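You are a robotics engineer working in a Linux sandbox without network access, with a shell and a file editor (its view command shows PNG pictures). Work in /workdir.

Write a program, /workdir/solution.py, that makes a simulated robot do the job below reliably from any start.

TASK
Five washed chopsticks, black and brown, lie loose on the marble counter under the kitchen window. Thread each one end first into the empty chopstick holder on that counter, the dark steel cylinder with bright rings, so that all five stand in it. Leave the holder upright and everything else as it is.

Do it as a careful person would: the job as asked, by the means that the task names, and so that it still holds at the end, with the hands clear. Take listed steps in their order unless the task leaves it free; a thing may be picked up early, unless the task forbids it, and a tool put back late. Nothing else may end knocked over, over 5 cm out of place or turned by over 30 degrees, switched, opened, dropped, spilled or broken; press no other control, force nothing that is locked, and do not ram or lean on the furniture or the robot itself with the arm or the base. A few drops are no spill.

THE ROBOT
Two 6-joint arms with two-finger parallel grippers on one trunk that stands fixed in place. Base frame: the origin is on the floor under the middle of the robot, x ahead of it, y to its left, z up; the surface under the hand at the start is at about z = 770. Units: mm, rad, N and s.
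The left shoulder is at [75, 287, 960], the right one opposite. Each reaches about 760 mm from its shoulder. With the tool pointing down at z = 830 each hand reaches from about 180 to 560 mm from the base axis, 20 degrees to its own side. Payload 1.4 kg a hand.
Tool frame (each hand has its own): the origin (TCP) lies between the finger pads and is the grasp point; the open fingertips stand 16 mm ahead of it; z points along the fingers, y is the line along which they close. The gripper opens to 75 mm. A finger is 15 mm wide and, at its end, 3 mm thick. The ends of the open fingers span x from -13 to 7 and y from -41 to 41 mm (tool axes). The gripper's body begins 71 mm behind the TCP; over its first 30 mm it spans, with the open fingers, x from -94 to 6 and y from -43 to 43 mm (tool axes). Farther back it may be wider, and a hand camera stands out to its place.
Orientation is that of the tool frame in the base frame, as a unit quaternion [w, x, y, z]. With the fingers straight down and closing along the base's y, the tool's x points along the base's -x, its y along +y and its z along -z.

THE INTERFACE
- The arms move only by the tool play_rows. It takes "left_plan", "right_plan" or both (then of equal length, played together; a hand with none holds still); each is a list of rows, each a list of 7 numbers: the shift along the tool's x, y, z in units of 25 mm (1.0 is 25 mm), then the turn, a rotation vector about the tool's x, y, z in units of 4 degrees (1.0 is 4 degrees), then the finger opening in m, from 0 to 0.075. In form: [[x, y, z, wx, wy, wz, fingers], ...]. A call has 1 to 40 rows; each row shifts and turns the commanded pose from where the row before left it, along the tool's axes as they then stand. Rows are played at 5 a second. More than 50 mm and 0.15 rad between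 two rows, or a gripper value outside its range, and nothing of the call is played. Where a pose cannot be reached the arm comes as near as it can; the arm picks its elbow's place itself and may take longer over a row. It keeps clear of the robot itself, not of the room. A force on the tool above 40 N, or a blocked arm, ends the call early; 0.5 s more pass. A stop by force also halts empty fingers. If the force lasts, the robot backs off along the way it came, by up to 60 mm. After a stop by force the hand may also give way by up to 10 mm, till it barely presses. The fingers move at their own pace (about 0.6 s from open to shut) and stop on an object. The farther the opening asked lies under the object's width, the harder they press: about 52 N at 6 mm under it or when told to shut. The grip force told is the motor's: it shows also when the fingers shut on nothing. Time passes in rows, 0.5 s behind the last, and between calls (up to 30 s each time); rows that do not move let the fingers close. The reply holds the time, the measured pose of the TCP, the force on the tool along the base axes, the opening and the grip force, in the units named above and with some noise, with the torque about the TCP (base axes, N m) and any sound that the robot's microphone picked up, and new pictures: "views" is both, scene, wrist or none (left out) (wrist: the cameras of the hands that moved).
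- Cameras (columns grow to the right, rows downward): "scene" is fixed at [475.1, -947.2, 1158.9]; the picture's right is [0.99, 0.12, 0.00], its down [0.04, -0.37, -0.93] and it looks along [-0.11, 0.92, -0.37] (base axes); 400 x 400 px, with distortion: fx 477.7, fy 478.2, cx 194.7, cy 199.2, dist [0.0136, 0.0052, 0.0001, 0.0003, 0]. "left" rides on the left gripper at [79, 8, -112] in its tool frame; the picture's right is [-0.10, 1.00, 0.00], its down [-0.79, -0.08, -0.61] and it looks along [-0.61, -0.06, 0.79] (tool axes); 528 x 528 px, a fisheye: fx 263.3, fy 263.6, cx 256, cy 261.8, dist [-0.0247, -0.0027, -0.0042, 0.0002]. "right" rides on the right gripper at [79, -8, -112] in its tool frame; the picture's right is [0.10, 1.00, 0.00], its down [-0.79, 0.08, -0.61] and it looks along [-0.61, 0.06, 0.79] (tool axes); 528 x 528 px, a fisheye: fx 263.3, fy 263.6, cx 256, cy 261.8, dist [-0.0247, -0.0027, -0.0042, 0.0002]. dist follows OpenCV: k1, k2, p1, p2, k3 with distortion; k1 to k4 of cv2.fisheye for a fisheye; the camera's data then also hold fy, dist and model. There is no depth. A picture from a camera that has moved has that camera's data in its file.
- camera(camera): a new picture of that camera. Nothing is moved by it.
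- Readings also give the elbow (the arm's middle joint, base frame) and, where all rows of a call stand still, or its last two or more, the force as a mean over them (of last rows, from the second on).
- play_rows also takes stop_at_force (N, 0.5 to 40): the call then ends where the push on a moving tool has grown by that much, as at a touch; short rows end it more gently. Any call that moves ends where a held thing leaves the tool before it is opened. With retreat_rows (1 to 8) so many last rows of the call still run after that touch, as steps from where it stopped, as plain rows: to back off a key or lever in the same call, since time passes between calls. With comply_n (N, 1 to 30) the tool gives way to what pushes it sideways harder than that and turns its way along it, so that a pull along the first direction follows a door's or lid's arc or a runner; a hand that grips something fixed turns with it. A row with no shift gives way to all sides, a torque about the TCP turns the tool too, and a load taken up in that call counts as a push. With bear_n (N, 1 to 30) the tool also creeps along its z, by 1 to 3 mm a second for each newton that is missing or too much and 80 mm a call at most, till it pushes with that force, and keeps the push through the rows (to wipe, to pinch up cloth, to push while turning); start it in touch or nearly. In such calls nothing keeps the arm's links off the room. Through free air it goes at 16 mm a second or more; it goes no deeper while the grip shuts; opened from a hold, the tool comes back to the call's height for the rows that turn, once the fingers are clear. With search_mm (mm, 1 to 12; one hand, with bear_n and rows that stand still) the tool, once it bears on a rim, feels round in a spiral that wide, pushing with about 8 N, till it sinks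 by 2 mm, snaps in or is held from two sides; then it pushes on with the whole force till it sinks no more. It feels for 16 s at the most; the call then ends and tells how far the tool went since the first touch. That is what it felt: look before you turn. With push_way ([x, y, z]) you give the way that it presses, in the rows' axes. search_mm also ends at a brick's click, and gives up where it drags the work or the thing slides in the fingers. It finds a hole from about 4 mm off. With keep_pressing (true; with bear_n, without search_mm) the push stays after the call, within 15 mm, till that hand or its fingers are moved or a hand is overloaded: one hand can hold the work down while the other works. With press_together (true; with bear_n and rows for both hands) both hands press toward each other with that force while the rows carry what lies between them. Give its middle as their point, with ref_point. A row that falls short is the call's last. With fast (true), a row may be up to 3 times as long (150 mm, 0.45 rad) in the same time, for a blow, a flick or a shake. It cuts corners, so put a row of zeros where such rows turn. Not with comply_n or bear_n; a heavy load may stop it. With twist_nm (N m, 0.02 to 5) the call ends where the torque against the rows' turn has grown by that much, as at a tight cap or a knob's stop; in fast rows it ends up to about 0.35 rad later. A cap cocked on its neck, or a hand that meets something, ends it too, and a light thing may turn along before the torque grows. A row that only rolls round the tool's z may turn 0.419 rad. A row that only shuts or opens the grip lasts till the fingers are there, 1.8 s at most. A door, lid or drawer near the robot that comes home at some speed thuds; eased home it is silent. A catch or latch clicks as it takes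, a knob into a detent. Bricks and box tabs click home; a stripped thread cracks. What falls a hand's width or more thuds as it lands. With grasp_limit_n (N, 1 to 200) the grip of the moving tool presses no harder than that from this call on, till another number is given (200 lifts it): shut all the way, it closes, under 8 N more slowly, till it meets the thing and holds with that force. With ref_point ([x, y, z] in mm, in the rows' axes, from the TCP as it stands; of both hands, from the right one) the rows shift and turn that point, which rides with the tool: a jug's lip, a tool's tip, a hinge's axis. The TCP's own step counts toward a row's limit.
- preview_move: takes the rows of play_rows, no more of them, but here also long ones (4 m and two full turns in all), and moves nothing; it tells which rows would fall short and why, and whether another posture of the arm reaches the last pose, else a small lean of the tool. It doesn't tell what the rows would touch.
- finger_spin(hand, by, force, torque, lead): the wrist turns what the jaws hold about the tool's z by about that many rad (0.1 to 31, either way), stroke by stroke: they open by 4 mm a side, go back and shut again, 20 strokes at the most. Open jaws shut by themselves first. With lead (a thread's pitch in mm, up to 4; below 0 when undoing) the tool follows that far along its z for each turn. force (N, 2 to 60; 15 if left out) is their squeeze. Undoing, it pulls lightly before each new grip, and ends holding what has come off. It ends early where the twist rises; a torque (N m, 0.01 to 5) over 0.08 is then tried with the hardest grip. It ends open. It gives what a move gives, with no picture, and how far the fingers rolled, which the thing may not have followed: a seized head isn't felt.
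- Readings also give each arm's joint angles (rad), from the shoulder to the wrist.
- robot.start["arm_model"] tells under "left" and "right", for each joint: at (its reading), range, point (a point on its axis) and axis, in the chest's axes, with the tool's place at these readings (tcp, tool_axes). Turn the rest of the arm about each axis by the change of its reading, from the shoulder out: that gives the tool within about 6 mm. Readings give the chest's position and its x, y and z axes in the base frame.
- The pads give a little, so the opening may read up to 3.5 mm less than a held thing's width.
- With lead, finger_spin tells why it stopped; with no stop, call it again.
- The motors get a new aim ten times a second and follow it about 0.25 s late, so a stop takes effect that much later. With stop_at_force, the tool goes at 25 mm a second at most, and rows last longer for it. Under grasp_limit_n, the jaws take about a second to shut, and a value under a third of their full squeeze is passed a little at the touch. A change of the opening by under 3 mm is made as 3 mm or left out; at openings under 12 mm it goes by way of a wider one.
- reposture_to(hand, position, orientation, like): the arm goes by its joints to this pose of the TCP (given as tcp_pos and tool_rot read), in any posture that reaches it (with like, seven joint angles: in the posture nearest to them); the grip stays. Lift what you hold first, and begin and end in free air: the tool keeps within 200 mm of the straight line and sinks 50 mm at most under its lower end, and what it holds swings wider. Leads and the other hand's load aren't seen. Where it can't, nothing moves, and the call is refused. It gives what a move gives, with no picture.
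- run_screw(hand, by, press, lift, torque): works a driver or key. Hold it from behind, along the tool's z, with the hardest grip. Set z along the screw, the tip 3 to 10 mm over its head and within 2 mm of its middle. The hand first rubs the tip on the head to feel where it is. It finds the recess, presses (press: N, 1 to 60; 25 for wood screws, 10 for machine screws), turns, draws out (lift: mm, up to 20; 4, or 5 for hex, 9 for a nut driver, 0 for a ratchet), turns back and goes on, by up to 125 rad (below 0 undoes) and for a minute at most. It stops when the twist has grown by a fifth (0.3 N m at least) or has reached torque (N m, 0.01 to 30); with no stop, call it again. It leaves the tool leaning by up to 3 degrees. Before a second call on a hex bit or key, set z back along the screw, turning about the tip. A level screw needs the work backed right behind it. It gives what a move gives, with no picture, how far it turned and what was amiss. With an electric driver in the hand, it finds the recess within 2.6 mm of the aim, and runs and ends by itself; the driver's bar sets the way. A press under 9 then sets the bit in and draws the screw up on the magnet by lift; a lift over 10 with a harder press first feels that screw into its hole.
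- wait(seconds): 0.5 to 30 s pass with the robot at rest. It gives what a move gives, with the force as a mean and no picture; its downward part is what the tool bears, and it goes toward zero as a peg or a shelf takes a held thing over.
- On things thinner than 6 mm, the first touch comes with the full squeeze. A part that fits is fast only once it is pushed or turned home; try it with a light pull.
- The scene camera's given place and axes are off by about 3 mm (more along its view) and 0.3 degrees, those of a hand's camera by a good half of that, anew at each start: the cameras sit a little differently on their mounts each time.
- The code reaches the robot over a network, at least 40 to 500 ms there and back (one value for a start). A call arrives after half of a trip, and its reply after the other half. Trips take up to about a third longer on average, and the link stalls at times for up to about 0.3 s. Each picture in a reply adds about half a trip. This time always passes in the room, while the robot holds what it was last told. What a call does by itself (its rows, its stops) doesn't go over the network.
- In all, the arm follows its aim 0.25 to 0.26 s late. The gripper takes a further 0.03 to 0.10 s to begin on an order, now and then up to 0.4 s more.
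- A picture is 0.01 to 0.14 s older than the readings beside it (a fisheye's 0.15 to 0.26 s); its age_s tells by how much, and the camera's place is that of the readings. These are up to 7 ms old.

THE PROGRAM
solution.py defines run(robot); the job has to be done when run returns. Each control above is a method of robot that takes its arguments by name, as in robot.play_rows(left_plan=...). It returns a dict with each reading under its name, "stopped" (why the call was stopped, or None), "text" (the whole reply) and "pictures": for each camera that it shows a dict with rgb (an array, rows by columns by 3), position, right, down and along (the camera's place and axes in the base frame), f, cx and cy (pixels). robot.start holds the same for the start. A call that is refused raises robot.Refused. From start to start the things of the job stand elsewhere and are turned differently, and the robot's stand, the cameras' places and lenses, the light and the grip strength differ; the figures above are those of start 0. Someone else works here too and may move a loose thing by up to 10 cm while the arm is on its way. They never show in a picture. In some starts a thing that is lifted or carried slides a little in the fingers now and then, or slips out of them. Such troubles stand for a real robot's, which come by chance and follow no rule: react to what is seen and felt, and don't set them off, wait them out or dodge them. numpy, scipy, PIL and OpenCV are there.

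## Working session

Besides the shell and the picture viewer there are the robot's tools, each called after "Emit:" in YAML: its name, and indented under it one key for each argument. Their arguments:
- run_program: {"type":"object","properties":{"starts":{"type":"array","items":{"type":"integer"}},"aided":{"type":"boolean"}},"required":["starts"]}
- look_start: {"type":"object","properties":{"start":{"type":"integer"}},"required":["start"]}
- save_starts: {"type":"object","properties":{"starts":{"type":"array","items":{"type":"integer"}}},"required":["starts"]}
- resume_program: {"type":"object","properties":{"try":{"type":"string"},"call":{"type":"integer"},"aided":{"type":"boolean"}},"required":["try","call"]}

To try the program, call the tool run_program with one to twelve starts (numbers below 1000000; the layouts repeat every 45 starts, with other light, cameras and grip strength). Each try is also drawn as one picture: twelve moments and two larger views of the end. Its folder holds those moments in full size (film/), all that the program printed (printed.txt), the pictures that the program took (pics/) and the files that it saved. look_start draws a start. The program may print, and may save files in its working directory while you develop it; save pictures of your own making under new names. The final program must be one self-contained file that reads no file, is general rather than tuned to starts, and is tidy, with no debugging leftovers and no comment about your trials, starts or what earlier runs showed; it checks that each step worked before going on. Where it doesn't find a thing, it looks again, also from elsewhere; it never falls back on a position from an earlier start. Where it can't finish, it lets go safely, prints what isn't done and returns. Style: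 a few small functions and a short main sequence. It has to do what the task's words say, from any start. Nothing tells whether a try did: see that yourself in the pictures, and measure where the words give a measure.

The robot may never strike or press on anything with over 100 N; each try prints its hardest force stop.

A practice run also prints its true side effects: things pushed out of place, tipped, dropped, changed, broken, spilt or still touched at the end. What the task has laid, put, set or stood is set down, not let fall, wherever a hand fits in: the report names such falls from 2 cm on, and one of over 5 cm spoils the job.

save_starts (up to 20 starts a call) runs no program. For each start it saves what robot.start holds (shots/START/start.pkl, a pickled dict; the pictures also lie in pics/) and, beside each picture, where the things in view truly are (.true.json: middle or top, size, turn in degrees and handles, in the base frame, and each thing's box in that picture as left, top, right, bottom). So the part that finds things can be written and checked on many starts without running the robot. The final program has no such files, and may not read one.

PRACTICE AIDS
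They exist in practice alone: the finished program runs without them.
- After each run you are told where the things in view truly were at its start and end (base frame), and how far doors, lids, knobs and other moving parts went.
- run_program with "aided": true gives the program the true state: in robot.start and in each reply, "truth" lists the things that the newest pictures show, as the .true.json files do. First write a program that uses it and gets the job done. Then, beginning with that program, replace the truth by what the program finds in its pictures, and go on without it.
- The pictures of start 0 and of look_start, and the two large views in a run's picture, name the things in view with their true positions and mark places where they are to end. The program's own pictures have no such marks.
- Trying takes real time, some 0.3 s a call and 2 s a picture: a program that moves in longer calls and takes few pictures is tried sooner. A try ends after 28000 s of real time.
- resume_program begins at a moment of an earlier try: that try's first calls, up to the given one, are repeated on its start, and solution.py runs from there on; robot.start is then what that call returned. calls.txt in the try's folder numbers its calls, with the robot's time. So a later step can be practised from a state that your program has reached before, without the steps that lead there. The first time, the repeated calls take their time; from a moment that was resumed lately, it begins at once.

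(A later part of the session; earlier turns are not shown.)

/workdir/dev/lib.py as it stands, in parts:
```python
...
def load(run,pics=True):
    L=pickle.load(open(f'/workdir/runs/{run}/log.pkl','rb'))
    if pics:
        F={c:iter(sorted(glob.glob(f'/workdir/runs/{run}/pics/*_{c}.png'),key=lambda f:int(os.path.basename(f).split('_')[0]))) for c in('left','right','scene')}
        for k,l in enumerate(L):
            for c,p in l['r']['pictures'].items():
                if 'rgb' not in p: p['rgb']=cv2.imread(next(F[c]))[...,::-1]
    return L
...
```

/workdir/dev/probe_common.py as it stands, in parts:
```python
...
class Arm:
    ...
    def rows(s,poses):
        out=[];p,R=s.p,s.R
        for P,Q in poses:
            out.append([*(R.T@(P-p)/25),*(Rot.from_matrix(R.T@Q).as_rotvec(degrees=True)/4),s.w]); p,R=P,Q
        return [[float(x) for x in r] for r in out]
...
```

```bash
cd /workdir; python - <<'E'
import pickle,numpy as np
np.set_printoptions(suppress=True,precision=2,linewidth=200)
R=pickle.load(open('dev/rows.pkl','rb'))
def show(r): print(r['run'][4:],r['k'],r['ends'].round().astype(int).ravel(),'n',r['n'],'%.2f %.2f'%(r['c70'],r['c15']),r['beyond'],r['within'],'lev %.2f'%r['level'],r['slack'],r['ok'])
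T=[r for r in R if r['true'] and r['ok']]; F=[r for r in R if not r['true'] and r['ok']]
for k in('c70','c15','level','n'): print(k,np.percentile([r[k] for r in T],[0,1,3,10,50]),np.percentile([r[k] for r in F],[0,10,50,90,100]))
both=lambda r:np.all(r['within']-r['beyond']>0.25)
print('false both',sum(map(both,F)),len(F))
for r in F:
    if both(r) or abs(r['ends'][0,0]-r['ends'][1,0])>30 or r['ends'][0,0]>330: show(r)
print('false slack3 edge',sum(r['slack']==3 for r in F))
print('--- start5/9 hover')
for r in R:
    if (r['run'],r['k'][0]) in(('009_start5',119),('009_start5',215),('009_start9',113)): show(r)
print('--- edge stick')
for r in R:
    if r['run']=='009_start8' and r['true'] and r['ends'][:,0].max()<335 and r['k'][0]<30: show(r)
E
```

```text
c70 [0.45 0.48 0.49 0.54 0.63] [0.45 0.56 0.71 0.8  0.82]
c15 [0.28 0.35 0.4  0.44 0.54] [0.2  0.22 0.44 0.57 0.67]
level [0.48 0.53 0.56 0.61 0.77] [0.53 0.69 0.83 0.92 1.04]
n [ 40.    44.42  47.    64.   120.  ] [ 40.   81.6 120.  120.  120. ]
false both 4 103
start0 (24, 'right') [ 275 -496  514 -482] n 40 0.46 0.36 [-0.06   nan] [0.37  nan] lev 1.04 3 True
start0 (103, 'right') [ 276 -497  515 -488] n 110 0.47 0.37 [-0.02   nan] [0.34  nan] lev 0.98 3 True
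start2 (46, 'right') [ 268 -391  263 -151] n 120 0.58 0.30 [0.02 0.27] [0.59 0.55] lev 0.79 12 True
start2 (76, 'right') [ 268 -391  263 -151] n 120 0.57 0.30 [0.03 0.3 ] [0.57 0.55] lev 0.82 12 True
start2 (151, 'right') [ 274 -396  513 -388] n 45 0.45 0.35 [-0.07   nan] [0.33  nan] lev 0.96 3 True
start2 (200, 'right') [ 268 -391  263 -151] n 120 0.57 0.30 [0.04 0.29] [0.57 0.55] lev 0.79 12 True
start3 (18, 'right') [ 261 -387  268 -147] n 120 0.73 0.22 [ 0.01 -0.03] [0.62 0.22] lev 0.85 12 True
start4 (0, 'right') [402 414 326 187] n 112 0.57 0.53 [nan 0.2] [nan 0.5] lev 0.71 3 True
start5 (4, 'left') [ 633 -547  393 -539] n 66 0.58 0.34 [-0.05   nan] [0.22  nan] lev 0.53 3 True
start7 (0, 'right') [419 445 494 673] n 111 0.51 0.43 [ 0. nan] [0.34  nan] lev 0.53 3 True
start7 (91, 'right') [ 271 -445  511 -441] n 119 0.45 0.43 [0.11  nan] [0.42 0.44] lev 0.99 3 True
false slack3 edge 11
--- start5/9 hover
start5 (119, 'left') [586 348 803 245] n 120 0.61 0.57 [nan nan] [0.6  0.58] lev 0.56 3 False
start5 (119, 'left') [ 756 -660  743 -420] n 44 0.34 0.23 [  nan -0.07] [ nan 0.45] lev 0.38 3 False
start5 (119, 'left') [ 641 -730  622 -490] n 43 0.28 0.16 [  nan -0.05] [ nan 0.19] lev 0.45 3 False
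start5 (119, 'left') [ 653 -735  649 -495] n 82 0.24 0.06 [ nan 0.02] [nan 0.3] lev 0.80 3 False
start5 (119, 'left') [804 243 588 348] n 120 0.61 0.57 [nan nan] [0.57 0.57] lev 0.55 12 False
start5 (215, 'left') [804 245 587 348] n 120 0.61 0.57 [nan nan] [0.59 0.61] lev 0.57 3 False
start5 (215, 'left') [ 668 -725  645 -486] n 87 0.26 -0.21 [  nan -0.02] [ nan 0.23] lev 0.79 3 False
start5 (215, 'left') [ 768 -650  741 -411] n 40 0.35 0.20 [ nan 0.02] [ nan 0.35] lev 0.36 3 False
start5 (215, 'left') [804 245 587 347] n 120 0.61 0.56 [nan nan] [0.58 0.61] lev 0.57 12 False
start9 (113, 'left') [195 135 370 299] n 74 0.64 0.56 [nan nan] [ nan 0.64] lev 0.72 3 False
start9 (113, 'left') [ 262  -22  254 -262] n 80 0.74 0.26 [0.06  nan] [0.11  nan] lev 0.75 3 False
start9 (113, 'left') [ 265 -299  259  -59] n 68 0.77 0.73 [ nan 0.03] [nan 0.7] lev 0.89 12 False
start9 (113, 'left') [ 258 -259  264  -19] n 90 0.76 0.49 [ nan 0.07] [ nan 0.15] lev 0.94 12 False
start9 (113, 'left') [ 257 -181  269   59] n 97 0.75 0.10 [nan nan] [nan nan] lev 0.86 12 False
start9 (113, 'left') [261 139 267 379] n 92 0.19 0.13 [ nan 0.04] [ nan 0.11] lev 0.74 12 False
start9 (113, 'left') [195 135 370 299] n 74 0.64 0.57 [nan nan] [ nan 0.64] lev 0.72 12 False
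--- edge stick
start8 (0, 'left') [316 122 318 362] n 120 0.55 0.49 [ 0.04 -0.01] [0.49 0.51] lev 0.60 3 True
start8 (0, 'left') [316 121 319 361] n 120 0.55 0.50 [-0.01 -0.02] [0.49 0.52] lev 0.62 12 True
start8 (0, 'left') [319 139 318 379] n 120 0.54 0.24 [ 0.07 -0.08] [0.18 0.03] lev 0.62 12 False
start8 (0, 'right') [318 124 320 364] n 120 0.65 0.62 [-0.09 -0.05] [0.6  0.64] lev 0.65 3 True
start8 (0, 'right') [318 125 321 365] n 120 0.65 0.62 [-0.08 -0.1 ] [0.63 0.63] lev 0.66 12 True
start8 (0, 'right') [318 139 320 379] n 120 0.65 0.62 [ 0.51 -0.12] [0.61 0.11] lev 0.65 12 False
start8 (4, 'left') [318 123 320 363] n 120 0.54 0.46 [-0.07 -0.05] [0.4  0.51] lev 0.66 3 True
start8 (4, 'left') [318 125 319 365] n 120 0.54 0.45 [-0.06 -0.03] [0.42 0.46] lev 0.63 12 True
start8 (4, 'left') [319 139 319 379] n 120 0.54 0.45 [ 0.27 -0.06] [0.45 0.03] lev 0.65 12 False
start8 (6, 'left') [318 121 319 361] n 120 0.48 0.35 [0.05 0.08] [0.38 0.49] lev 0.70 12 True
start8 (8, 'left') [319 120 320 360] n 120 0.54 0.40 [-0.17 -0.1 ] [0.37 0.52] lev 0.78 3 True
start8 (8, 'left') [319 121 321 361] n 120 0.53 0.40 [-0.2  -0.11] [0.38 0.51] lev 0.78 12 True
start8 (8, 'left') [321 139 319 379] n 120 0.54 0.29 [ 0.09 -0.02] [0.22 0.03] lev 0.78 12 False
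start8 (14, 'right') [318 112 320 352] n 71 0.66 0.60 [-0.13   nan] [0.53  nan] lev 0.73 3 True
start8 (14, 'right') [318 113 321 353] n 70 0.66 0.60 [-0.13   nan] [0.57  nan] lev 0.74 12 True
start8 (14, 'right') [315 139 328 379] n 58 0.65 0.35 [0.05  nan] [0.24  nan] lev 0.71 12 False
start8 (22, 'right') [323 119 321 359] n 120 0.55 0.43 [-0.22  0.01] [0.46 0.4 ] lev 0.80 3 True
start8 (22, 'right') [322 119 322 359] n 120 0.55 0.43 [-0.13 -0.2 ] [0.51 0.42] lev 0.81 12 True
start8 (24, 'left') [319 139 315 379] n 66 0.58 0.35 [-0.01   nan] [0.28  nan] lev 0.65 12 True
```

```bash
cd /workdir && wc -l src/*.py && cat src/1_arm.py src/2_see.py
```

```text
  101 src/1_arm.py
  143 src/2_see.py
  158 src/3_find.py
  220 src/4_plan.py
  258 src/5_do.py
  880 total
"""Thread five chopsticks from the counter into their holder, one at a time.

The hand cameras first calibrate the arms on the marble's pattern. Each chopstick is then
pinched near one end, turned upright, lowered to the holder's floor and let go leaning away
from the hands. Lengths are in mm, angles in rad, places in the base frame.
"""
from collections import namedtuple
from itertools import combinations, product

import cv2
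import numpy as np
from scipy import ndimage
from scipy.optimize import least_squares
from scipy.spatial.transform import Rotation

COUNT, LENGTH = 5, 240.0
COUNTER = 770.0
LYING = COUNTER + 3.5
NEAR, FAR = np.array([200.0, -560.0]), np.array([800.0, 505.0])
RADIUS, RIM, FLOOR = 43.5, COUNTER + 151.0, COUNTER + 4.0
RINGS = COUNTER + np.array([9.0, 59.0, 109.5, 151.0])

SIGN = {"left": 1.0, "right": -1.0}
OTHER = {"left": "right", "right": "left"}
UPPER_ARM, FOREARM, FOREARM_BEND, WRIST_LINK = 264.0, 252.2, 0.2402, 73.8
WRIST_TO_TCP = np.array([44.0, 0.0, 166.4])
LOW = np.array([-1.6, -1.536, 0.5, -1.536, -1.536, -2.059])
HIGH = np.array([1.6, 2.059, 3.054, 1.536, 1.536, 2.059])
UP = np.array([0.0, 0.0, 1.0])


class Setback(Exception):
    """A step did not work out; the job goes on from a new look."""


# ---------------------------------------------------------------- kinematics

def turn(axis, angle):
    """Rotation matrices about the x, y or z axis."""
    vectors = np.multiply.outer(angle, np.eye(3)["xyz".index(axis)])
    return Rotation.from_rotvec(vectors.reshape(-1, 3)).as_matrix().reshape(vectors.shape + (3,))


def apply(matrices, vectors):
    return np.einsum("...ij,...j->...i", matrices, vectors)


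def unit(vectors):
    return vectors / np.linalg.norm(vectors, axis=-1, keepdims=True)


Build = namedtuple("Build", "shoulder offsets")
Links = namedtuple("Links", "elbow forearm_end wrist wrist_axes tcp axes")


def nominal(side):
    """The arm as its readings have it; calibration gives the true shoulder and joint offsets."""
    return Build(np.array([60.0, 300.0 * SIGN[side], 960.0]), np.zeros(6))


def forward(build, q):
    """The arm's links at joint readings: heading, three pitches, wrist yaw and roll."""
    q = np.moveaxis(q + build.offsets, -1, 0)
    heading = turn("z", q[0])
    elbow = build.shoulder + 20 * heading[..., 0] + UPPER_ARM * (heading @ turn("y", q[1]))[..., 2]
    end = elbow + FOREARM * (heading @ turn("y", q[1] + q[2] - FOREARM_BEND))[..., 2]
    wrist_axes = heading @ turn("y", q[1] + q[2] + q[3])
    wrist = end + WRIST_LINK * wrist_axes[..., 2]
    axes = wrist_axes @ turn("x", q[4]) @ turn("z", q[5])
    return Links(elbow, end, wrist, wrist_axes, wrist + axes @ WRIST_TO_TCP, axes)


def inverse(build, tcp, axes):
    """Joint readings for tool poses, NaN where the arm is too short."""
    x, y, z = np.moveaxis(tcp - axes @ WRIST_TO_TCP - build.shoulder, -1, 0)
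    heading = np.arctan2(y, x)
    m = turn("z", -heading) @ axes
    pitch = np.arctan2(m[..., 0, 2], m[..., 2, 2]) % (2 * np.pi)
    r, z = np.hypot(x, y) - 20 - WRIST_LINK * np.sin(pitch), z - WRIST_LINK * np.cos(pitch)
    cosine = (r * r + z * z - UPPER_ARM ** 2 - FOREARM ** 2) / (2 * UPPER_ARM * FOREARM)
    bend = np.arccos(np.where(np.abs(cosine) < 1, cosine, np.nan))
    lift = np.arctan2(r, z) - np.arctan2(FOREARM * np.sin(bend), UPPER_ARM + FOREARM * np.cos(bend))
    bend = bend + FOREARM_BEND
    return np.stack([heading, lift, bend, pitch - lift - bend,
                     -np.arcsin(np.clip(m[..., 1, 2], -1, 1)),
                     np.arctan2(m[..., 1, 0], m[..., 1, 1])], -1) - build.offsets


def joint_room(q):
    """How far postures are from the nearest joint limit; negative if out of reach."""
    return np.nan_to_num(np.minimum(q - LOW, HIGH - q).min(-1), nan=-1.0)


def aimed(heading, pitch, roll=0.0):
    """Tool axes for a heading, a pitch from straight up, and a roll."""
    return turn("z", heading) @ turn("y", pitch) @ turn("z", roll)


def read_joints(reply, side):
    j, s = reply[side + "_joint angles"], -SIGN[side]
    return np.array([s * j[0], j[1], j[3], j[4], s * (j[5] - np.pi / 2), s * j[6]])


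# ---------------------------------------------------------------- pictures

CELL, CORNER = 1.5, np.array([180.0, -660.0])
GRID = CORNER + CELL * np.stack(np.mgrid[:480, :880], -1)


def at_height(xy, z):
    xy = np.asarray(xy, float)
    return xy @ np.eye(3)[:2] + np.multiply.outer(z, UP)


def sideways(direction):
    return direction[..., ::-1] * [-1, 1]


def interpolate(image, cells, outside=0.0):
    return ndimage.map_coordinates(image, np.moveaxis(cells, -1, 0), order=1, cval=outside)


class View:
    """A hand camera's picture, placed by the joint readings and the arm's build."""

    def __init__(self, side, reply, build):
        self.side, self.lens = side, reply["pictures"][side]
        self.q = read_joints(reply, side)
        hand = forward(nominal(side), self.q)
        self.mount = (self.lens["position"] - hand.tcp) @ hand.axes
        self.mount_axes = hand.axes.T @ np.column_stack([self.lens[k] for k in ("right", "down", "along")])
        self.position, self.axes = self.pose(build)
        self.rgb = self.lens["rgb"].astype(np.float32)
        self.hide_gripper(reply[side + "_gripper_width"])

    def pose(self, build):
        hand = forward(build, self.q)
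        return hand.tcp + hand.axes @ self.mount, hand.axes @ self.mount_axes

    def pixels(self, rays):
        """Row and column at which rays, given in the camera's axes, meet the fisheye picture."""
        lens = self.lens
        off_axis = np.hypot(rays[..., 0], rays[..., 1]) + 1e-9
        angle = np.minimum(np.arctan2(off_axis, rays[..., 2]), 1.4)
        scale = angle * np.polyval([*lens["dist"][::-1], 1], angle ** 2) / off_axis
        return rays[..., 1::-1] * scale[..., None] * [lens["fy"], lens["f"]] + [lens["cy"], lens["cx"]]

    def project(self, points):
        return self.pixels((points - self.position) @ self.axes)

    def outline(self, pixels):
        mask = np.zeros(self.rgb.shape[:2], np.uint8)
        cv2.fillConvexPoly(mask, cv2.convexHull(pixels[:, ::-1].astype(np.int32)), 1)
        return cv2.dilate(mask, np.ones((7, 7), np.uint8)) > 0

    def hide_gripper(self, opening):
        """Blank out the hand itself and the dark corners outside the lens."""
        finger = np.array([[7, 0, 17], [7, 5, 17], [-13, 0, 17], [7, 30, -48], [7, 30, -66],
                           [7, 0, -66], [-70, 0, -52]]) + [0, opening / 2, 0]
        body = np.array(list(product((7, -94), (-50, 0, 50), (-55, -250))))
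        for part in (finger, finger * [1, -1, 1], body):
            self.rgb[self.outline(self.pixels((part - self.mount) @ self.mount_axes))] = np.nan
        rows, columns = np.indices(self.rgb.shape[:2])
        self.rgb[np.hypot(rows - self.lens["cy"], columns - self.lens["cx"]) > 1.03 * self.lens["f"]] = np.nan

    def top_view(self, z):
        """The picture laid out on the level plane at height z, NaN where nothing is seen."""
        rows, columns = np.moveaxis(np.float32(self.project(at_height(GRID, z))), -1, 0)
        return cv2.remap(self.rgb, columns, rows, cv2.INTER_CUBIC, borderValue=(np.nan,) * 3)


# ---------------------------------------------------------------- calibration

OFFSET_SPREAD = np.radians([0.5, 0.25, 0.25, 3.0, 2.5, 3.0])
JOINT_PLAY = np.radians([0.1, 0.1, 0.15, 0.3, 0.3, 0.3])
FINGERTIP_SPREAD = 2.5


def marble_features(view):
    grey = np.nan_to_num(view.top_view(COUNTER).mean(-1))
    pattern = np.clip(128 + 500 * (grey / (cv2.GaussianBlur(grey, (0, 0), 10) + 1) - 1), 0, 255)
    bright = ndimage.uniform_filter(grey, 9) > 0.4 * np.percentile(grey, 99)
    near = np.linalg.norm(GRID - view.position[:2], axis=-1) < 2 * (view.position[2] - COUNTER)
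    usable = ndimage.minimum_filter(bright & near, 11)
    spots, looks = cv2.SIFT_create(1500, contrastThreshold=0.02).detectAndCompute(np.uint8(pattern), np.uint8(usable))
    return CORNER + CELL * np.array([s.pt[::-1] for s in spots]).reshape(-1, 2), looks


def shared_spots(first, second):
    """Up to 30 spots of the marble as each of two views places them, or None."""
    if min(len(first[0]), len(second[0])) < 15:
        return None
    close = np.uint8(np.linalg.norm(first[0][:, None] - second[0], axis=-1) < 150)
    pairs = [(m[0].queryIdx, m[0].trainIdx) for m in cv2.BFMatcher().knnMatch(first[1], second[1], 2, close)
             if len(m) == 2 and m[0].distance < 0.8 * m[1].distance]
    if len(pairs) < 15:
        return None
    a, b = (features[0][index] for features, index in zip((first, second), np.array(pairs).T))
    agreeing = np.flatnonzero(cv2.findHomography(a, b, cv2.RANSAC, 2.5)[1])
    chosen = agreeing[::len(agreeing) // 30 + 1]
    return (a[chosen], b[chosen]) if len(agreeing) >= 18 else None


def trial_build(side, x):
    """A build from nine standard scores. Pointing down, the fingertips lie close to their reading."""
    read = nominal(side)
    q = inverse(read, read.shoulder + [330, -40 * SIGN[side], -120], aimed(0.0, np.pi))
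    offsets = x[:6] * OFFSET_SPREAD
    drift = forward(Build(read.shoulder, offsets), q).tcp - forward(read, q).tcp
    return Build(read.shoulder - drift + x[6:] * FINGERTIP_SPREAD, offsets)


def calibrate(views):
    """Each arm's true build, such that all views agree on where the marble's spots lie."""
    features = [marble_features(view) for view in views]
    links = []
    for i, j in combinations(range(len(views)), 2):
        spots = shared_spots(features[i], features[j])
        if spots:
            rays = [unit((at_height(xy, COUNTER) - views[k].position) @ views[k].axes) for xy, k in zip(spots, (i, j))]
            links.append((i, j, *rays))

    def builds_and_poses(x):
        builds = {side: trial_build(side, part) for side, part in zip(SIGN, x[:18].reshape(2, 9))}
        return builds, [view.pose(Build(builds[view.side].shoulder, builds[view.side].offsets + play * JOINT_PLAY))
                        for view, play in zip(views, x[18:].reshape(-1, 6))]

    def misfit(x, softness):
        poses, parts = builds_and_poses(x)[1], [x]
        for i, j, seen_i, seen_j in links:
            rays = seen_i @ poses[i][1].T
            spots = poses[i][0] + rays * (COUNTER - poses[i][0][2]) / rays[:, 2:]
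            miss = (unit((spots - poses[j][0]) @ poses[j][1]) - seen_j) / 0.004
            parts.append((miss / np.sqrt(1 + (miss ** 2).sum(1, keepdims=True) / softness ** 2)).ravel())
        return np.concatenate(parts)

    x = np.zeros(18 + 6 * len(views))
    for softness in (30, 8, 2):
        x = least_squares(misfit, x, args=(softness,), max_nfev=12).x
    builds, poses = builds_and_poses(x)
    for view, pose in zip(views, poses):
        view.position, view.axes = pose
    note('cal', links=[(i, j, len(a)) for i, j, a, _ in links], x=x)
    return builds
```

```bash
cd /workdir && cat src/3_find.py
```

```text
# ---------------------------------------------------------------- finding things

HOLDER_ZONE = 85.0
OUTLINE = np.repeat([-3.0, 0.0, 1.0, 0.0, -3.0], [8, 2, int(LENGTH / 2), 2, 8])


def behind_holder(view, spots, holder):
    """Which spots of the counter the holder, or chopsticks standing in it, may cover."""
    heights = np.arange(COUNTER + 5, min(COUNTER + 250, view.position[2]), 10.0)
    share = (heights - COUNTER) / (view.position[2] - COUNTER)
    crossing = spots[..., None, :] + (view.position[:2] - spots)[..., None, :] * share[:, None]
    radius = np.interp(heights, [RIM, RIM + 60], [RADIUS + 4, HOLDER_ZONE])
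    return (np.linalg.norm(crossing - holder, axis=-1) < radius).any(-1)


def brightness(view):
    """The top view in shades of grey, with 1 for well lit marble."""
    grey = cv2.GaussianBlur(view.top_view(LYING).mean(-1), (5, 5), 0.9)
    return grey / np.nanpercentile(grey[np.all((NEAR < GRID) & (GRID < FAR), -1)], 90)


def dark_ridges(grey):
    """Spots along thin dark lines on brighter ground, and the angles of the lines' normals."""
    ground = cv2.morphologyEx(grey, cv2.MORPH_CLOSE, cv2.getStructuringElement(cv2.MORPH_ELLIPSE, (15, 15)))
    dark = (1 - grey / (ground + 0.01)) * (ground > 0.3)
    smooth = cv2.GaussianBlur(dark, (0, 0), 1.8)
    xx, xy, yy = (cv2.Sobel(smooth, -1, k, 2 - k)[dark > 0.18] for k in range(3))
    cells, normals = np.argwhere(dark > 0.18).astype(float), 0.5 * np.arctan2(-2 * xy, yy - xx)
    step = np.column_stack([np.cos(normals), np.sin(normals)])
    crest = interpolate(smooth, cells) >= np.maximum(interpolate(smooth, cells + step), interpolate(smooth, cells - step))
    return CORNER + CELL * cells[crest], normals[crest]


def straight_runs(spots, normals):
    """The end points of straight runs of ridge spots, longest first."""
    angles = np.radians(np.arange(180))
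    directions = np.column_stack([np.cos(angles), np.sin(angles)])
    for _ in range(30):
        which, angle = np.nonzero(np.abs(np.sin(normals[:, None] - angles)) < 0.2)
        votes = np.zeros((180, 1600))
        np.add.at(votes, (angle, np.int32((spots[which] * directions[angle]).sum(1) / CELL + 800.5)), 1)
        votes = ndimage.convolve1d(votes, [0.8, 1, 0.8])
        if votes.max() < 30:
            return
        angle, offset = np.unravel_index(votes.argmax(), votes.shape)
        normal, middle = directions[angle], directions[angle] * (offset - 800) * CELL
        for _ in range(3):
            on_line = np.flatnonzero((np.abs((spots - middle) @ normal) < 3)
                                     & (np.abs(np.sin(normals - angles[angle])) < 0.4))
            on_line = on_line[np.argsort(spots[on_line] @ sideways(normal))]
            run = max(np.split(on_line, np.flatnonzero(np.diff(spots[on_line] @ sideways(normal)) > 28) + 1), key=len)
            if len(run) < 25:
                break
            middle = spots[run].mean(0)
            normal = np.linalg.svd(spots[run] - middle, full_matrices=False)[2][1]
        if len(run) >= 25:
            yield spots[run[[0, -1]]] - np.outer((spots[run[[0, -1]]] - middle) @ normal, normal)
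        spots, normals = (np.delete(a, run if len(run) >= 25 else on_line, 0) for a in (spots, normals))


def fit_stick(grey, guess, slack, covered):
    """The ends of a chopstick that lies within slack of the guessed line and shows at least one end, or None."""
    normal = sideways(unit(guess[1] - guess[0]))
    tried = guess + np.multiply.outer(list(product(np.arange(-slack, slack + 1, 1.5), repeat=2)), normal)
    lines = tried.mean(1)[:, None] + np.arange(-240.0, 241, 2)[:, None] * unit(tried[:, 1:] - tried[:, :1])
    left, core, right = (interpolate(grey, (lines + aside * normal - CORNER) / CELL, np.nan) for aside in (-8, 0, 8))
    dark = 1 - 2 * core / (left + right + 0.01)
    dark[(np.maximum(left, right) < 0.45) | covered(lines[len(lines) // 2])] = np.nan
    windows = np.lib.stride_tricks.sliding_window_view(dark, len(OUTLINE), 1)
    fit = np.nan_to_num(windows.clip(0) - 0.22) @ OUTLINE
    line, first = np.unravel_index(fit.argmax(), fit.shape)
    window, ends = windows[line, first], lines[line, first + np.array([10, 130])] - unit(guess[1] - guess[0])
    body = window[(OUTLINE > 0) & np.isfinite(window)]
    beyond = np.array([window[:8].mean(), window[-8:].mean()])
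    within = np.array([window[10:18].mean(), window[-18:-10].mean()])
    if len(body) < 40:
        return None
    note('run', ends=ends, n=len(body), c70=np.percentile(body, 70), c15=np.percentile(body, 15), beyond=beyond, within=within,
         level=np.nanmedian(np.maximum(left, right)[line, first + 10:first + 130]), slack=slack)
    solid = np.percentile(body, 70) > 0.45 and np.percentile(body, 15) > 0.2
    return ends if solid and np.any(within - beyond > 0.25) and not np.any(beyond > 0.3) else None


def find_sticks(view, counter):
    """The two ends of each chopstick that lies on the counter."""
    def covered(spots):
        return behind_holder(view, spots, counter.holder)

    grey = brightness(view)
    spots, normals = dark_ridges(np.nan_to_num(grey))
    seen = ~covered(spots)
    on_edge = [np.array([[counter.edge + 3, y], [counter.edge + 3, y + LENGTH]]) for y in range(-560, 400, 160)]
    found = [fit_stick(grey, run, 3, covered) for run in straight_runs(spots[seen], normals[seen])]
    found += [fit_stick(grey, guess, 12, covered) for guess in on_edge + counter.lying]
    return [ends for ends in found
            if ends is not None and np.all(([counter.edge - 5, -600] < ends.mean(0)) & (ends.mean(0) < FAR + 60))]


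def front_edge(views):
    """The x of the counter's front edge, where the views turn bright."""
    edges = []
    for view in views:
        band = brightness(view)[GRID[:, 0, 0] < 420][:, np.abs(GRID[0, :, 1] - view.position[1]) < 260]
        rise = np.nan_to_num(band[4:] - band[:-4]).mean(1)
        if rise.max() > 0.12:
            edges.append(GRID[rise.argmax() + 2, 0, 0])
    return np.median(edges)


def holder_likeness(view, shade, places, slack):
    """How well dark sides between bright rings show at each place (x, y, height error)."""
    toward = at_height(unit(view.position[:2] - places[:, :2]), 0.0)
    across = np.cross(UP, toward)

    def look(ahead, aside, heights):
        offsets = np.multiply.outer(ahead, toward) + np.multiply.outer(aside, across) + places
        points = offsets + np.multiply.outer(heights, UP)[:, None, None]
        return np.ma.masked_invalid(interpolate(shade, view.project(points), np.nan))

    angles = np.radians([-50, -30, -10, 10, 30, 50])
    face = RADIUS * np.cos(angles), RADIUS * np.sin(angles)
    rings = look(*face, RINGS) - look(*face, RINGS + [8, 8, 8, -8]) / 2 - look(*face, RINGS + [14, -8, -8, -14]) / 2
    bands = (RINGS[:-1, None] + [14, 28]).ravel()
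    flank = np.array([-1.0, 1.0])
    near = np.full(2, RADIUS ** 2 / np.linalg.norm(view.position[:2] - places[:, :2].mean(0)))
    half = np.sqrt(RADIUS ** 2 - near ** 2)
    edges = look(near, flank * (half + slack), bands) - look(near, flank * (half - slack), bands)
    ring_score = rings.clip(-0.5, 0.8).mean(1).filled(0.0).sum(0) / np.maximum(rings.count(1).astype(bool).sum(0), 3)
    edge_score = (edges.clip(-0.5, 0.8).filled(0.0).sum(0) / np.maximum(edges.count(0), 4)).mean(0)
    return ring_score + edge_score


def find_holder(view, around, reach):
    """The holder's place within reach of a point, and how well it shows there."""
    shade = np.log(view.rgb.mean(-1) + 12)
    best = at_height(around, 0.0)
    for span, step, heights, slack in ((reach, 4, [0], 6), (12, 2, [-6, -3, 0, 3, 6], 4), (3, 1, [-1, 0, 1], 3)):
        shifts = np.arange(-span, span + 1, step)
        places = best + np.array(list(product(shifts, shifts, heights)))
        scores = holder_likeness(view, shade, places, slack) - (places[:, 2] / 20) ** 2
        best = places[scores.argmax()]
    note('holder', best=best, score=scores.max())
    return best[:2], scores.max()


def map_clutter(views, edge):
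    """Each cell's distance from the coloured things that stand on the counter."""
    bare = coloured = np.zeros(GRID.shape[:2], bool)
    for view in views:
        top = cv2.GaussianBlur(np.nan_to_num(view.top_view(COUNTER)), (0, 0), 2)
        light = top.mean(-1) > 0.4 * np.percentile(top.mean(-1), 99)
        top /= np.median(top[light], 0)
        tinted = np.ptp(top, axis=-1) > 0.25 * top.max(-1) + 0.03
        bare, coloured = bare | light & ~tinted, coloured | tinted
    things = ndimage.minimum_filter(coloured & ~bare & (GRID[..., 0] > edge + 25), 15)
    return CELL * ndimage.distance_transform_edt(~things) - 35
```

```bash
cd /workdir && cat src/4_plan.py
```

```text
# ---------------------------------------------------------------- planning

PINCH = np.array([-3.0, 0.0, 13.0])
WIDE, NARROW, LOOSE, SHUT = 75.0, 28.0, 18.0, 0.0
FINGER_BALLS = np.array([[-3, 2, 8, 9], [-8, 6, -14, 15], [-30, 8, -28, 14], [-10, 12, -45, 20], [-52, 12, -48, 18]])
BODY_BALLS = np.array([[-14, 28, -80, 26], [-74, 28, -80, 26], [-44, 0, -125, 40], [35, 0, -122, 14], [79, 0, -118, 28]])
END_HOLDS = np.array([[np.radians(tilt), LENGTH - 22] for tilt in (5, 15, 25)])
OTHER_HOLDS = np.array(list(product(np.radians([-35, -20, -5, 10]), [LENGTH - 25, LENGTH - 70, LENGTH / 2])))
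GRASPS = np.array([[*hold, roll] for hold in (*END_HOLDS, *OTHER_HOLDS) for roll in np.radians(np.arange(-24, 25, 8))])
RELEASE_LEAN, RELAY_COST = np.radians(12), 8.0


def tool_pose(tip, frame, hold):
    """The TCP and tool axes that put a held chopstick's tip there and its length along the frame's x.

    A hold is the chopstick's tilt toward the tool's z and its length from the pinch to the tip.
    """
    axes = frame @ turn("y", hold[..., 0])
    return tip - frame[..., 0] * hold[..., 1:2] - axes @ PINCH, axes


def held_points(links, hold, shares=(1.0,)):
    """Points of the held chopstick, from the pinch (0) to the tip (1)."""
    local = PINCH + np.outer(shares, hold[1] * np.array([np.cos(hold[0]), 0, np.sin(hold[0])]))
    return links.tcp[..., None, :] + local @ np.swapaxes(links.axes, -1, -2)


def arm_balls(links, opening):
    """Centres and radii of balls that cover the hand and the forearm."""
    hand = np.vstack([FINGER_BALLS + [0, opening / 2, 0, 0], BODY_BALLS])
    hand = np.vstack([hand, hand[hand[:, 1] > 0] * [1, -1, 1, 1]])
    arm = np.stack([links.wrist, links.forearm_end, 0.7 * links.forearm_end + 0.3 * links.elbow], -2)
    centres = links.tcp[..., None, :] + hand[:, :3] @ np.swapaxes(links.axes, -1, -2)
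    return np.concatenate([centres, arm], -2), np.append(hand[:, 3], [50, 55, 42])


def from_segment(points, ends):
    along = ends[1] - ends[0]
    share = np.clip((points - ends[0]) @ along / (along @ along), 0, 1)
    return np.linalg.norm(points - ends[0] - share[..., None] * along, axis=-1)


def alike(a, b):
    """Whether two sightings are of the same lying chopstick."""
    return abs((a[1] - a[0]) @ (b[1] - b[0])) > 0.98 * LENGTH ** 2 and from_segment(a.mean(0), b) < 15


class Counter:
    """What is known of the things on the counter."""

    def __init__(self, clutter):
        self.clutter, self.holder = clutter, None
        self.lying, self.dismissed, self.leans = [], [], []

    def update(self, seen):
        """Take in chopsticks that were just seen, in place of earlier sightings of them."""
        for ends in seen:
            if not any(alike(ends, other) for other in self.dismissed):
                self.lying = [other for other in self.lying if not alike(ends, other)] + [ends]

    def forget(self, ends):
        self.lying = [other for other in self.lying if other is not ends]

    def room(self, points):
        """Distances from the walls, the robot's trunk, the clutter and the holder."""
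        x, y, z = np.moveaxis(points, -1, 0)
        clutter = interpolate(self.clutter, (points[..., :2] - CORNER) / CELL, 100.0)
        return np.min([FAR[0] - x + 30, FAR[1] - y + 30, np.maximum(x - NEAR[0] + 40, z - 1000),
                       np.maximum(clutter, z - COUNTER - 350),
                       np.maximum(np.hypot(x - self.holder[0], y - self.holder[1]) - RADIUS, z - RIM)], 0)

    def from_crown(self, points):
        """Distances from the space that chopsticks standing in the holder may take up."""
        z = points[..., 2]
        aside = np.linalg.norm(points[..., :2] - self.holder, axis=-1) - np.interp(z, [RIM, RIM + 65], [RADIUS, 72])
        return np.maximum(aside, z - FLOOR - LENGTH) + (0 if self.leans else np.inf)

    def from_tops(self, points):
        """Distances from where the standing chopsticks' upper ends should be."""
        tops = [at_height(self.holder + 64 * lean, FLOOR + 226) for lean in self.leans]
        return np.min([np.full(points.shape[:-1], 99.0), *(np.linalg.norm(points - top, axis=-1) for top in tops)], 0)

    def from_lying(self, points, but=None):
        others = [from_segment(points[..., :2], ends) for ends in self.lying if ends is not but]
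        return np.min([np.full(points.shape[:-1], 99.0), *others], 0)


def shortfall(value, wanted, least):
    """A cost that grows from 0 at the wanted value to 4 at the least one allowed."""
    return np.where(value < least, np.inf, 4 * (np.maximum(wanted - value, 0) / (wanted - least)) ** 2)


def room_for(arm, counter, points):
    """Distances from all that stands about, the other hand at its resting place included."""
    resting = [372, -253 * SIGN[arm.side], 1097]
    return np.minimum(counter.room(points), np.linalg.norm(points - resting, axis=-1) - 130)


def strain(arm, counter, q, opening, crown=True):
    """The cost of rows of postures for coming near joint limits and obstacles."""
    cost = shortfall(joint_room(q).min(-1), 0.2, 0.03)
    fit = np.isfinite(cost)
    centres, radii = arm_balls(forward(arm.build, q[fit]), opening)
    cost[fit] += shortfall((room_for(arm, counter, centres) - radii).min((-2, -1)), 35, 6)
    if crown:
        cost[fit] += np.minimum(shortfall((counter.from_crown(centres) - radii).min((-2, -1)), 20, -20), 10)
    return cost


def pinching(arm, counter, ends, grasps, but=None):
    """Postures (hovering, close, pressed down) and costs for grasps of a chopstick whose second end is the tip."""
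    along = ends[..., 1, :] - ends[..., 0, :]
    frame = turn("z", np.arctan2(along[..., 1], along[..., 0])) @ turn("x", np.pi + grasps[..., 2])
    tcp, axes = tool_pose(at_height(ends[..., 1, :], LYING), frame, grasps)
    inward = unit(at_height(arm.build.shoulder[:2] - tcp[..., :2], 0.0))
    q = np.stack([inverse(arm.build, tcp + up * UP + back * inward, axes)
                  for up, back in ((60, 20), (18, 0), (-12, 0))], -2)
    crowding = shortfall(counter.from_lying(tcp + axes @ PINCH, but), 40, 0)
    return q, strain(arm, counter, q, NARROW) + crowding + 1.5 * (grasps[..., 2] / np.radians(16)) ** 2


def threading(arm, counter, hold):
    """The best way into the holder: postures from above its mouth to its floor, the last lean, and the cost.

    The chopstick may enter leaning toward the robot, which saves reach, and is then swung over.
    """
    ahead = np.arctan2(*(counter.holder - arm.build.shoulder[:2])[::-1])
    heading, entry, release = np.radians(list(product((-25, 0, 25), (0, 12, 24, 34), range(-160, 181, 20)))).T
    last = turn("z", ahead + release)[..., 0]
    first = -entry[:, None] * turn("z", ahead)[:, 0]
    q = []
    for height, swing in ((RIM + 100, 0), (RIM + 25, 0), (RIM - 20, 0), (RIM - 50, 0.45), (RIM - 80, 0.8),
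                          (FLOOR + 40, 1), (FLOOR - 10, 1)):
        lean = (1 - swing) * first + swing * RELEASE_LEAN * last
        frame = Rotation.from_rotvec(np.cross(UP, lean)).as_matrix() @ aimed(ahead + heading, np.pi / 2)
        tip = at_height(counter.holder, height) + max(height - RIM, 0) * lean - 18 * swing * last
        q.append(inverse(arm.build, *tool_pose(tip, frame, hold)))
    q = np.stack(q, -2)
    cost = strain(arm, counter, q, LOOSE, crown=False) + 2 * entry + heading ** 2 + 0.5 * release ** 2
    centres, radii = arm_balls(forward(arm.build, np.nan_to_num(q[:, -1])), SHUT)
    cost += shortfall((counter.from_tops(centres) - radii).min(-1), 35, -60) * 4
    cost += sum(np.maximum(last[:, :2] @ lean - 0.9, 0) * 3 for lean in counter.leans)
    best = cost.argmin()
    return q[best], last[best, :2], cost[best] + 2 * (END_HOLDS[-1, 0] - hold[0])


def finishing_costs(arm, counter):
    """For each grasp, the cost of going on from it: into the holder, or else by laying down and gripping anew."""
    costs = [min(threading(arm, counter, hold)[2], RELAY_COST + 2) for hold in END_HOLDS]
    costs += [RELAY_COST + 4 * tilt ** 2 + reach / LENGTH for tilt, reach in OTHER_HOLDS]
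    return np.repeat(costs, len(GRASPS) // len(costs))


def choose_pick(arms, counter):
    """The arm, the chopstick, the order of its ends and the grasp to go on with. Those near the holder go first."""
    offers = []
    for arm in arms.values():
        finishing = finishing_costs(arm, counter)
        for ends, order in product(counter.lying, (1, -1)):
            cost = pinching(arm, counter, ends[::order], GRASPS, ends)[1] + finishing
            urgency = np.interp(from_segment(counter.holder, ends), [100, 200], [3, 0])
            offers.append((cost.min() - urgency, arm, ends, order, GRASPS[cost.argmin()]))
    cost, *choice = min(offers, key=lambda offer: offer[0])
    note('pick', cost=cost, side=choice[0].side, ends=choice[1][::choice[2]], grasp=choice[3])
    if np.isinf(cost):
        raise Setback("no chopstick is within reach")
    return choice


def choose_spot(arm, arms, counter):
    """A free spot to lay the held chopstick on, from where it can be threaded, and the postures to get there."""
    x, y, yaw = np.array(list(product(range(380, 501, 40), range(-300, 301, 40), np.radians(range(0, 360, 20))))).T
    along = turn("z", yaw)[:, None, :2, 0]
    points = np.column_stack([x, y])[:, None] + np.linspace(-0.5, 0.5, 13)[:, None] * LENGTH * along
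    spots = points[:, [0, -1]]
    q, cost = pinching(arm, counter, spots, np.append(arm.hold, 0.0))
    cost += shortfall(counter.from_lying(points).min(1), 60, 20) + shortfall(points[..., 0].min(1), FRONT + 20, FRONT - 40)
    cost += shortfall(counter.room(at_height(points, LYING)).min(1), 90, 30)
    level = GRASPS[:, 2] == 0
    cost += np.min([(pinching(taker, counter, spots[:, None, ::order], GRASPS[level][:len(END_HOLDS)])[1]
                     + [threading(taker, counter, hold)[2] for hold in END_HOLDS]).min(1).clip(0, 30)
                    for taker, order in product(arms.values(), (1, -1))], 0)
    cost += np.linalg.norm(q[:, 0] - arm.q, axis=1) / 2
    best = np.nan_to_num(cost, nan=np.inf).argmin()
    note('spot', cost=cost[best], ends=spots[best])
    return spots[best], q[best]


def free_room(arm, counter, q):
    """The least distance of the arm, and of what it holds, from anything else."""
    links = forward(arm.build, q)
    centres, radii = arm_balls(links, arm.opening)
    if arm.hold is not None:
        centres = np.concatenate([centres, held_points(links, arm.hold, np.linspace(1 / 6, 1, 6))], -2)
        radii = np.append(radii, np.full(6, 4))
    from_crown = counter.from_crown(centres) + np.where(radii < 5, 30, 0)
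    room = np.min([room_for(arm, counter, centres), from_crown, centres[..., 2] - COUNTER], 0)
    return (room - radii).min(-1)


def route(arm, counter, start, goal, depth=2):
    """Postures that lead to the goal, with turning points added where the straight way is tight."""
    def cost(a, b):
        room = free_room(arm, counter, np.linspace(a, b, 20))
        length = np.linalg.norm(np.subtract(b, a) * [1, 1, 1, 0.7, 0.7, 0.4], axis=-1)
        return length * (1 + (np.maximum(45 - room, 0) ** 2).mean(0) / 25)

    direct = cost(start, goal)
    if depth == 0 or free_room(arm, counter, np.linspace(start, goal, 30)).min() > 35:
        return [goal]
    random = np.random.default_rng(depth)
    vias = start + (goal - start) * random.random((400, 1)) + random.normal(size=(400, 6)) * random.uniform(0.05, 0.45, (400, 1))
    vias = np.clip(vias, LOW + 0.1, HIGH - 0.1)
    costs = cost(start, vias) + cost(vias, goal)
    if costs.min() > 0.95 * direct:
        return [goal]
    via = vias[costs.argmin()]
    return route(arm, counter, start, via, depth - 1) + route(arm, counter, via, goal, depth - 1)
```

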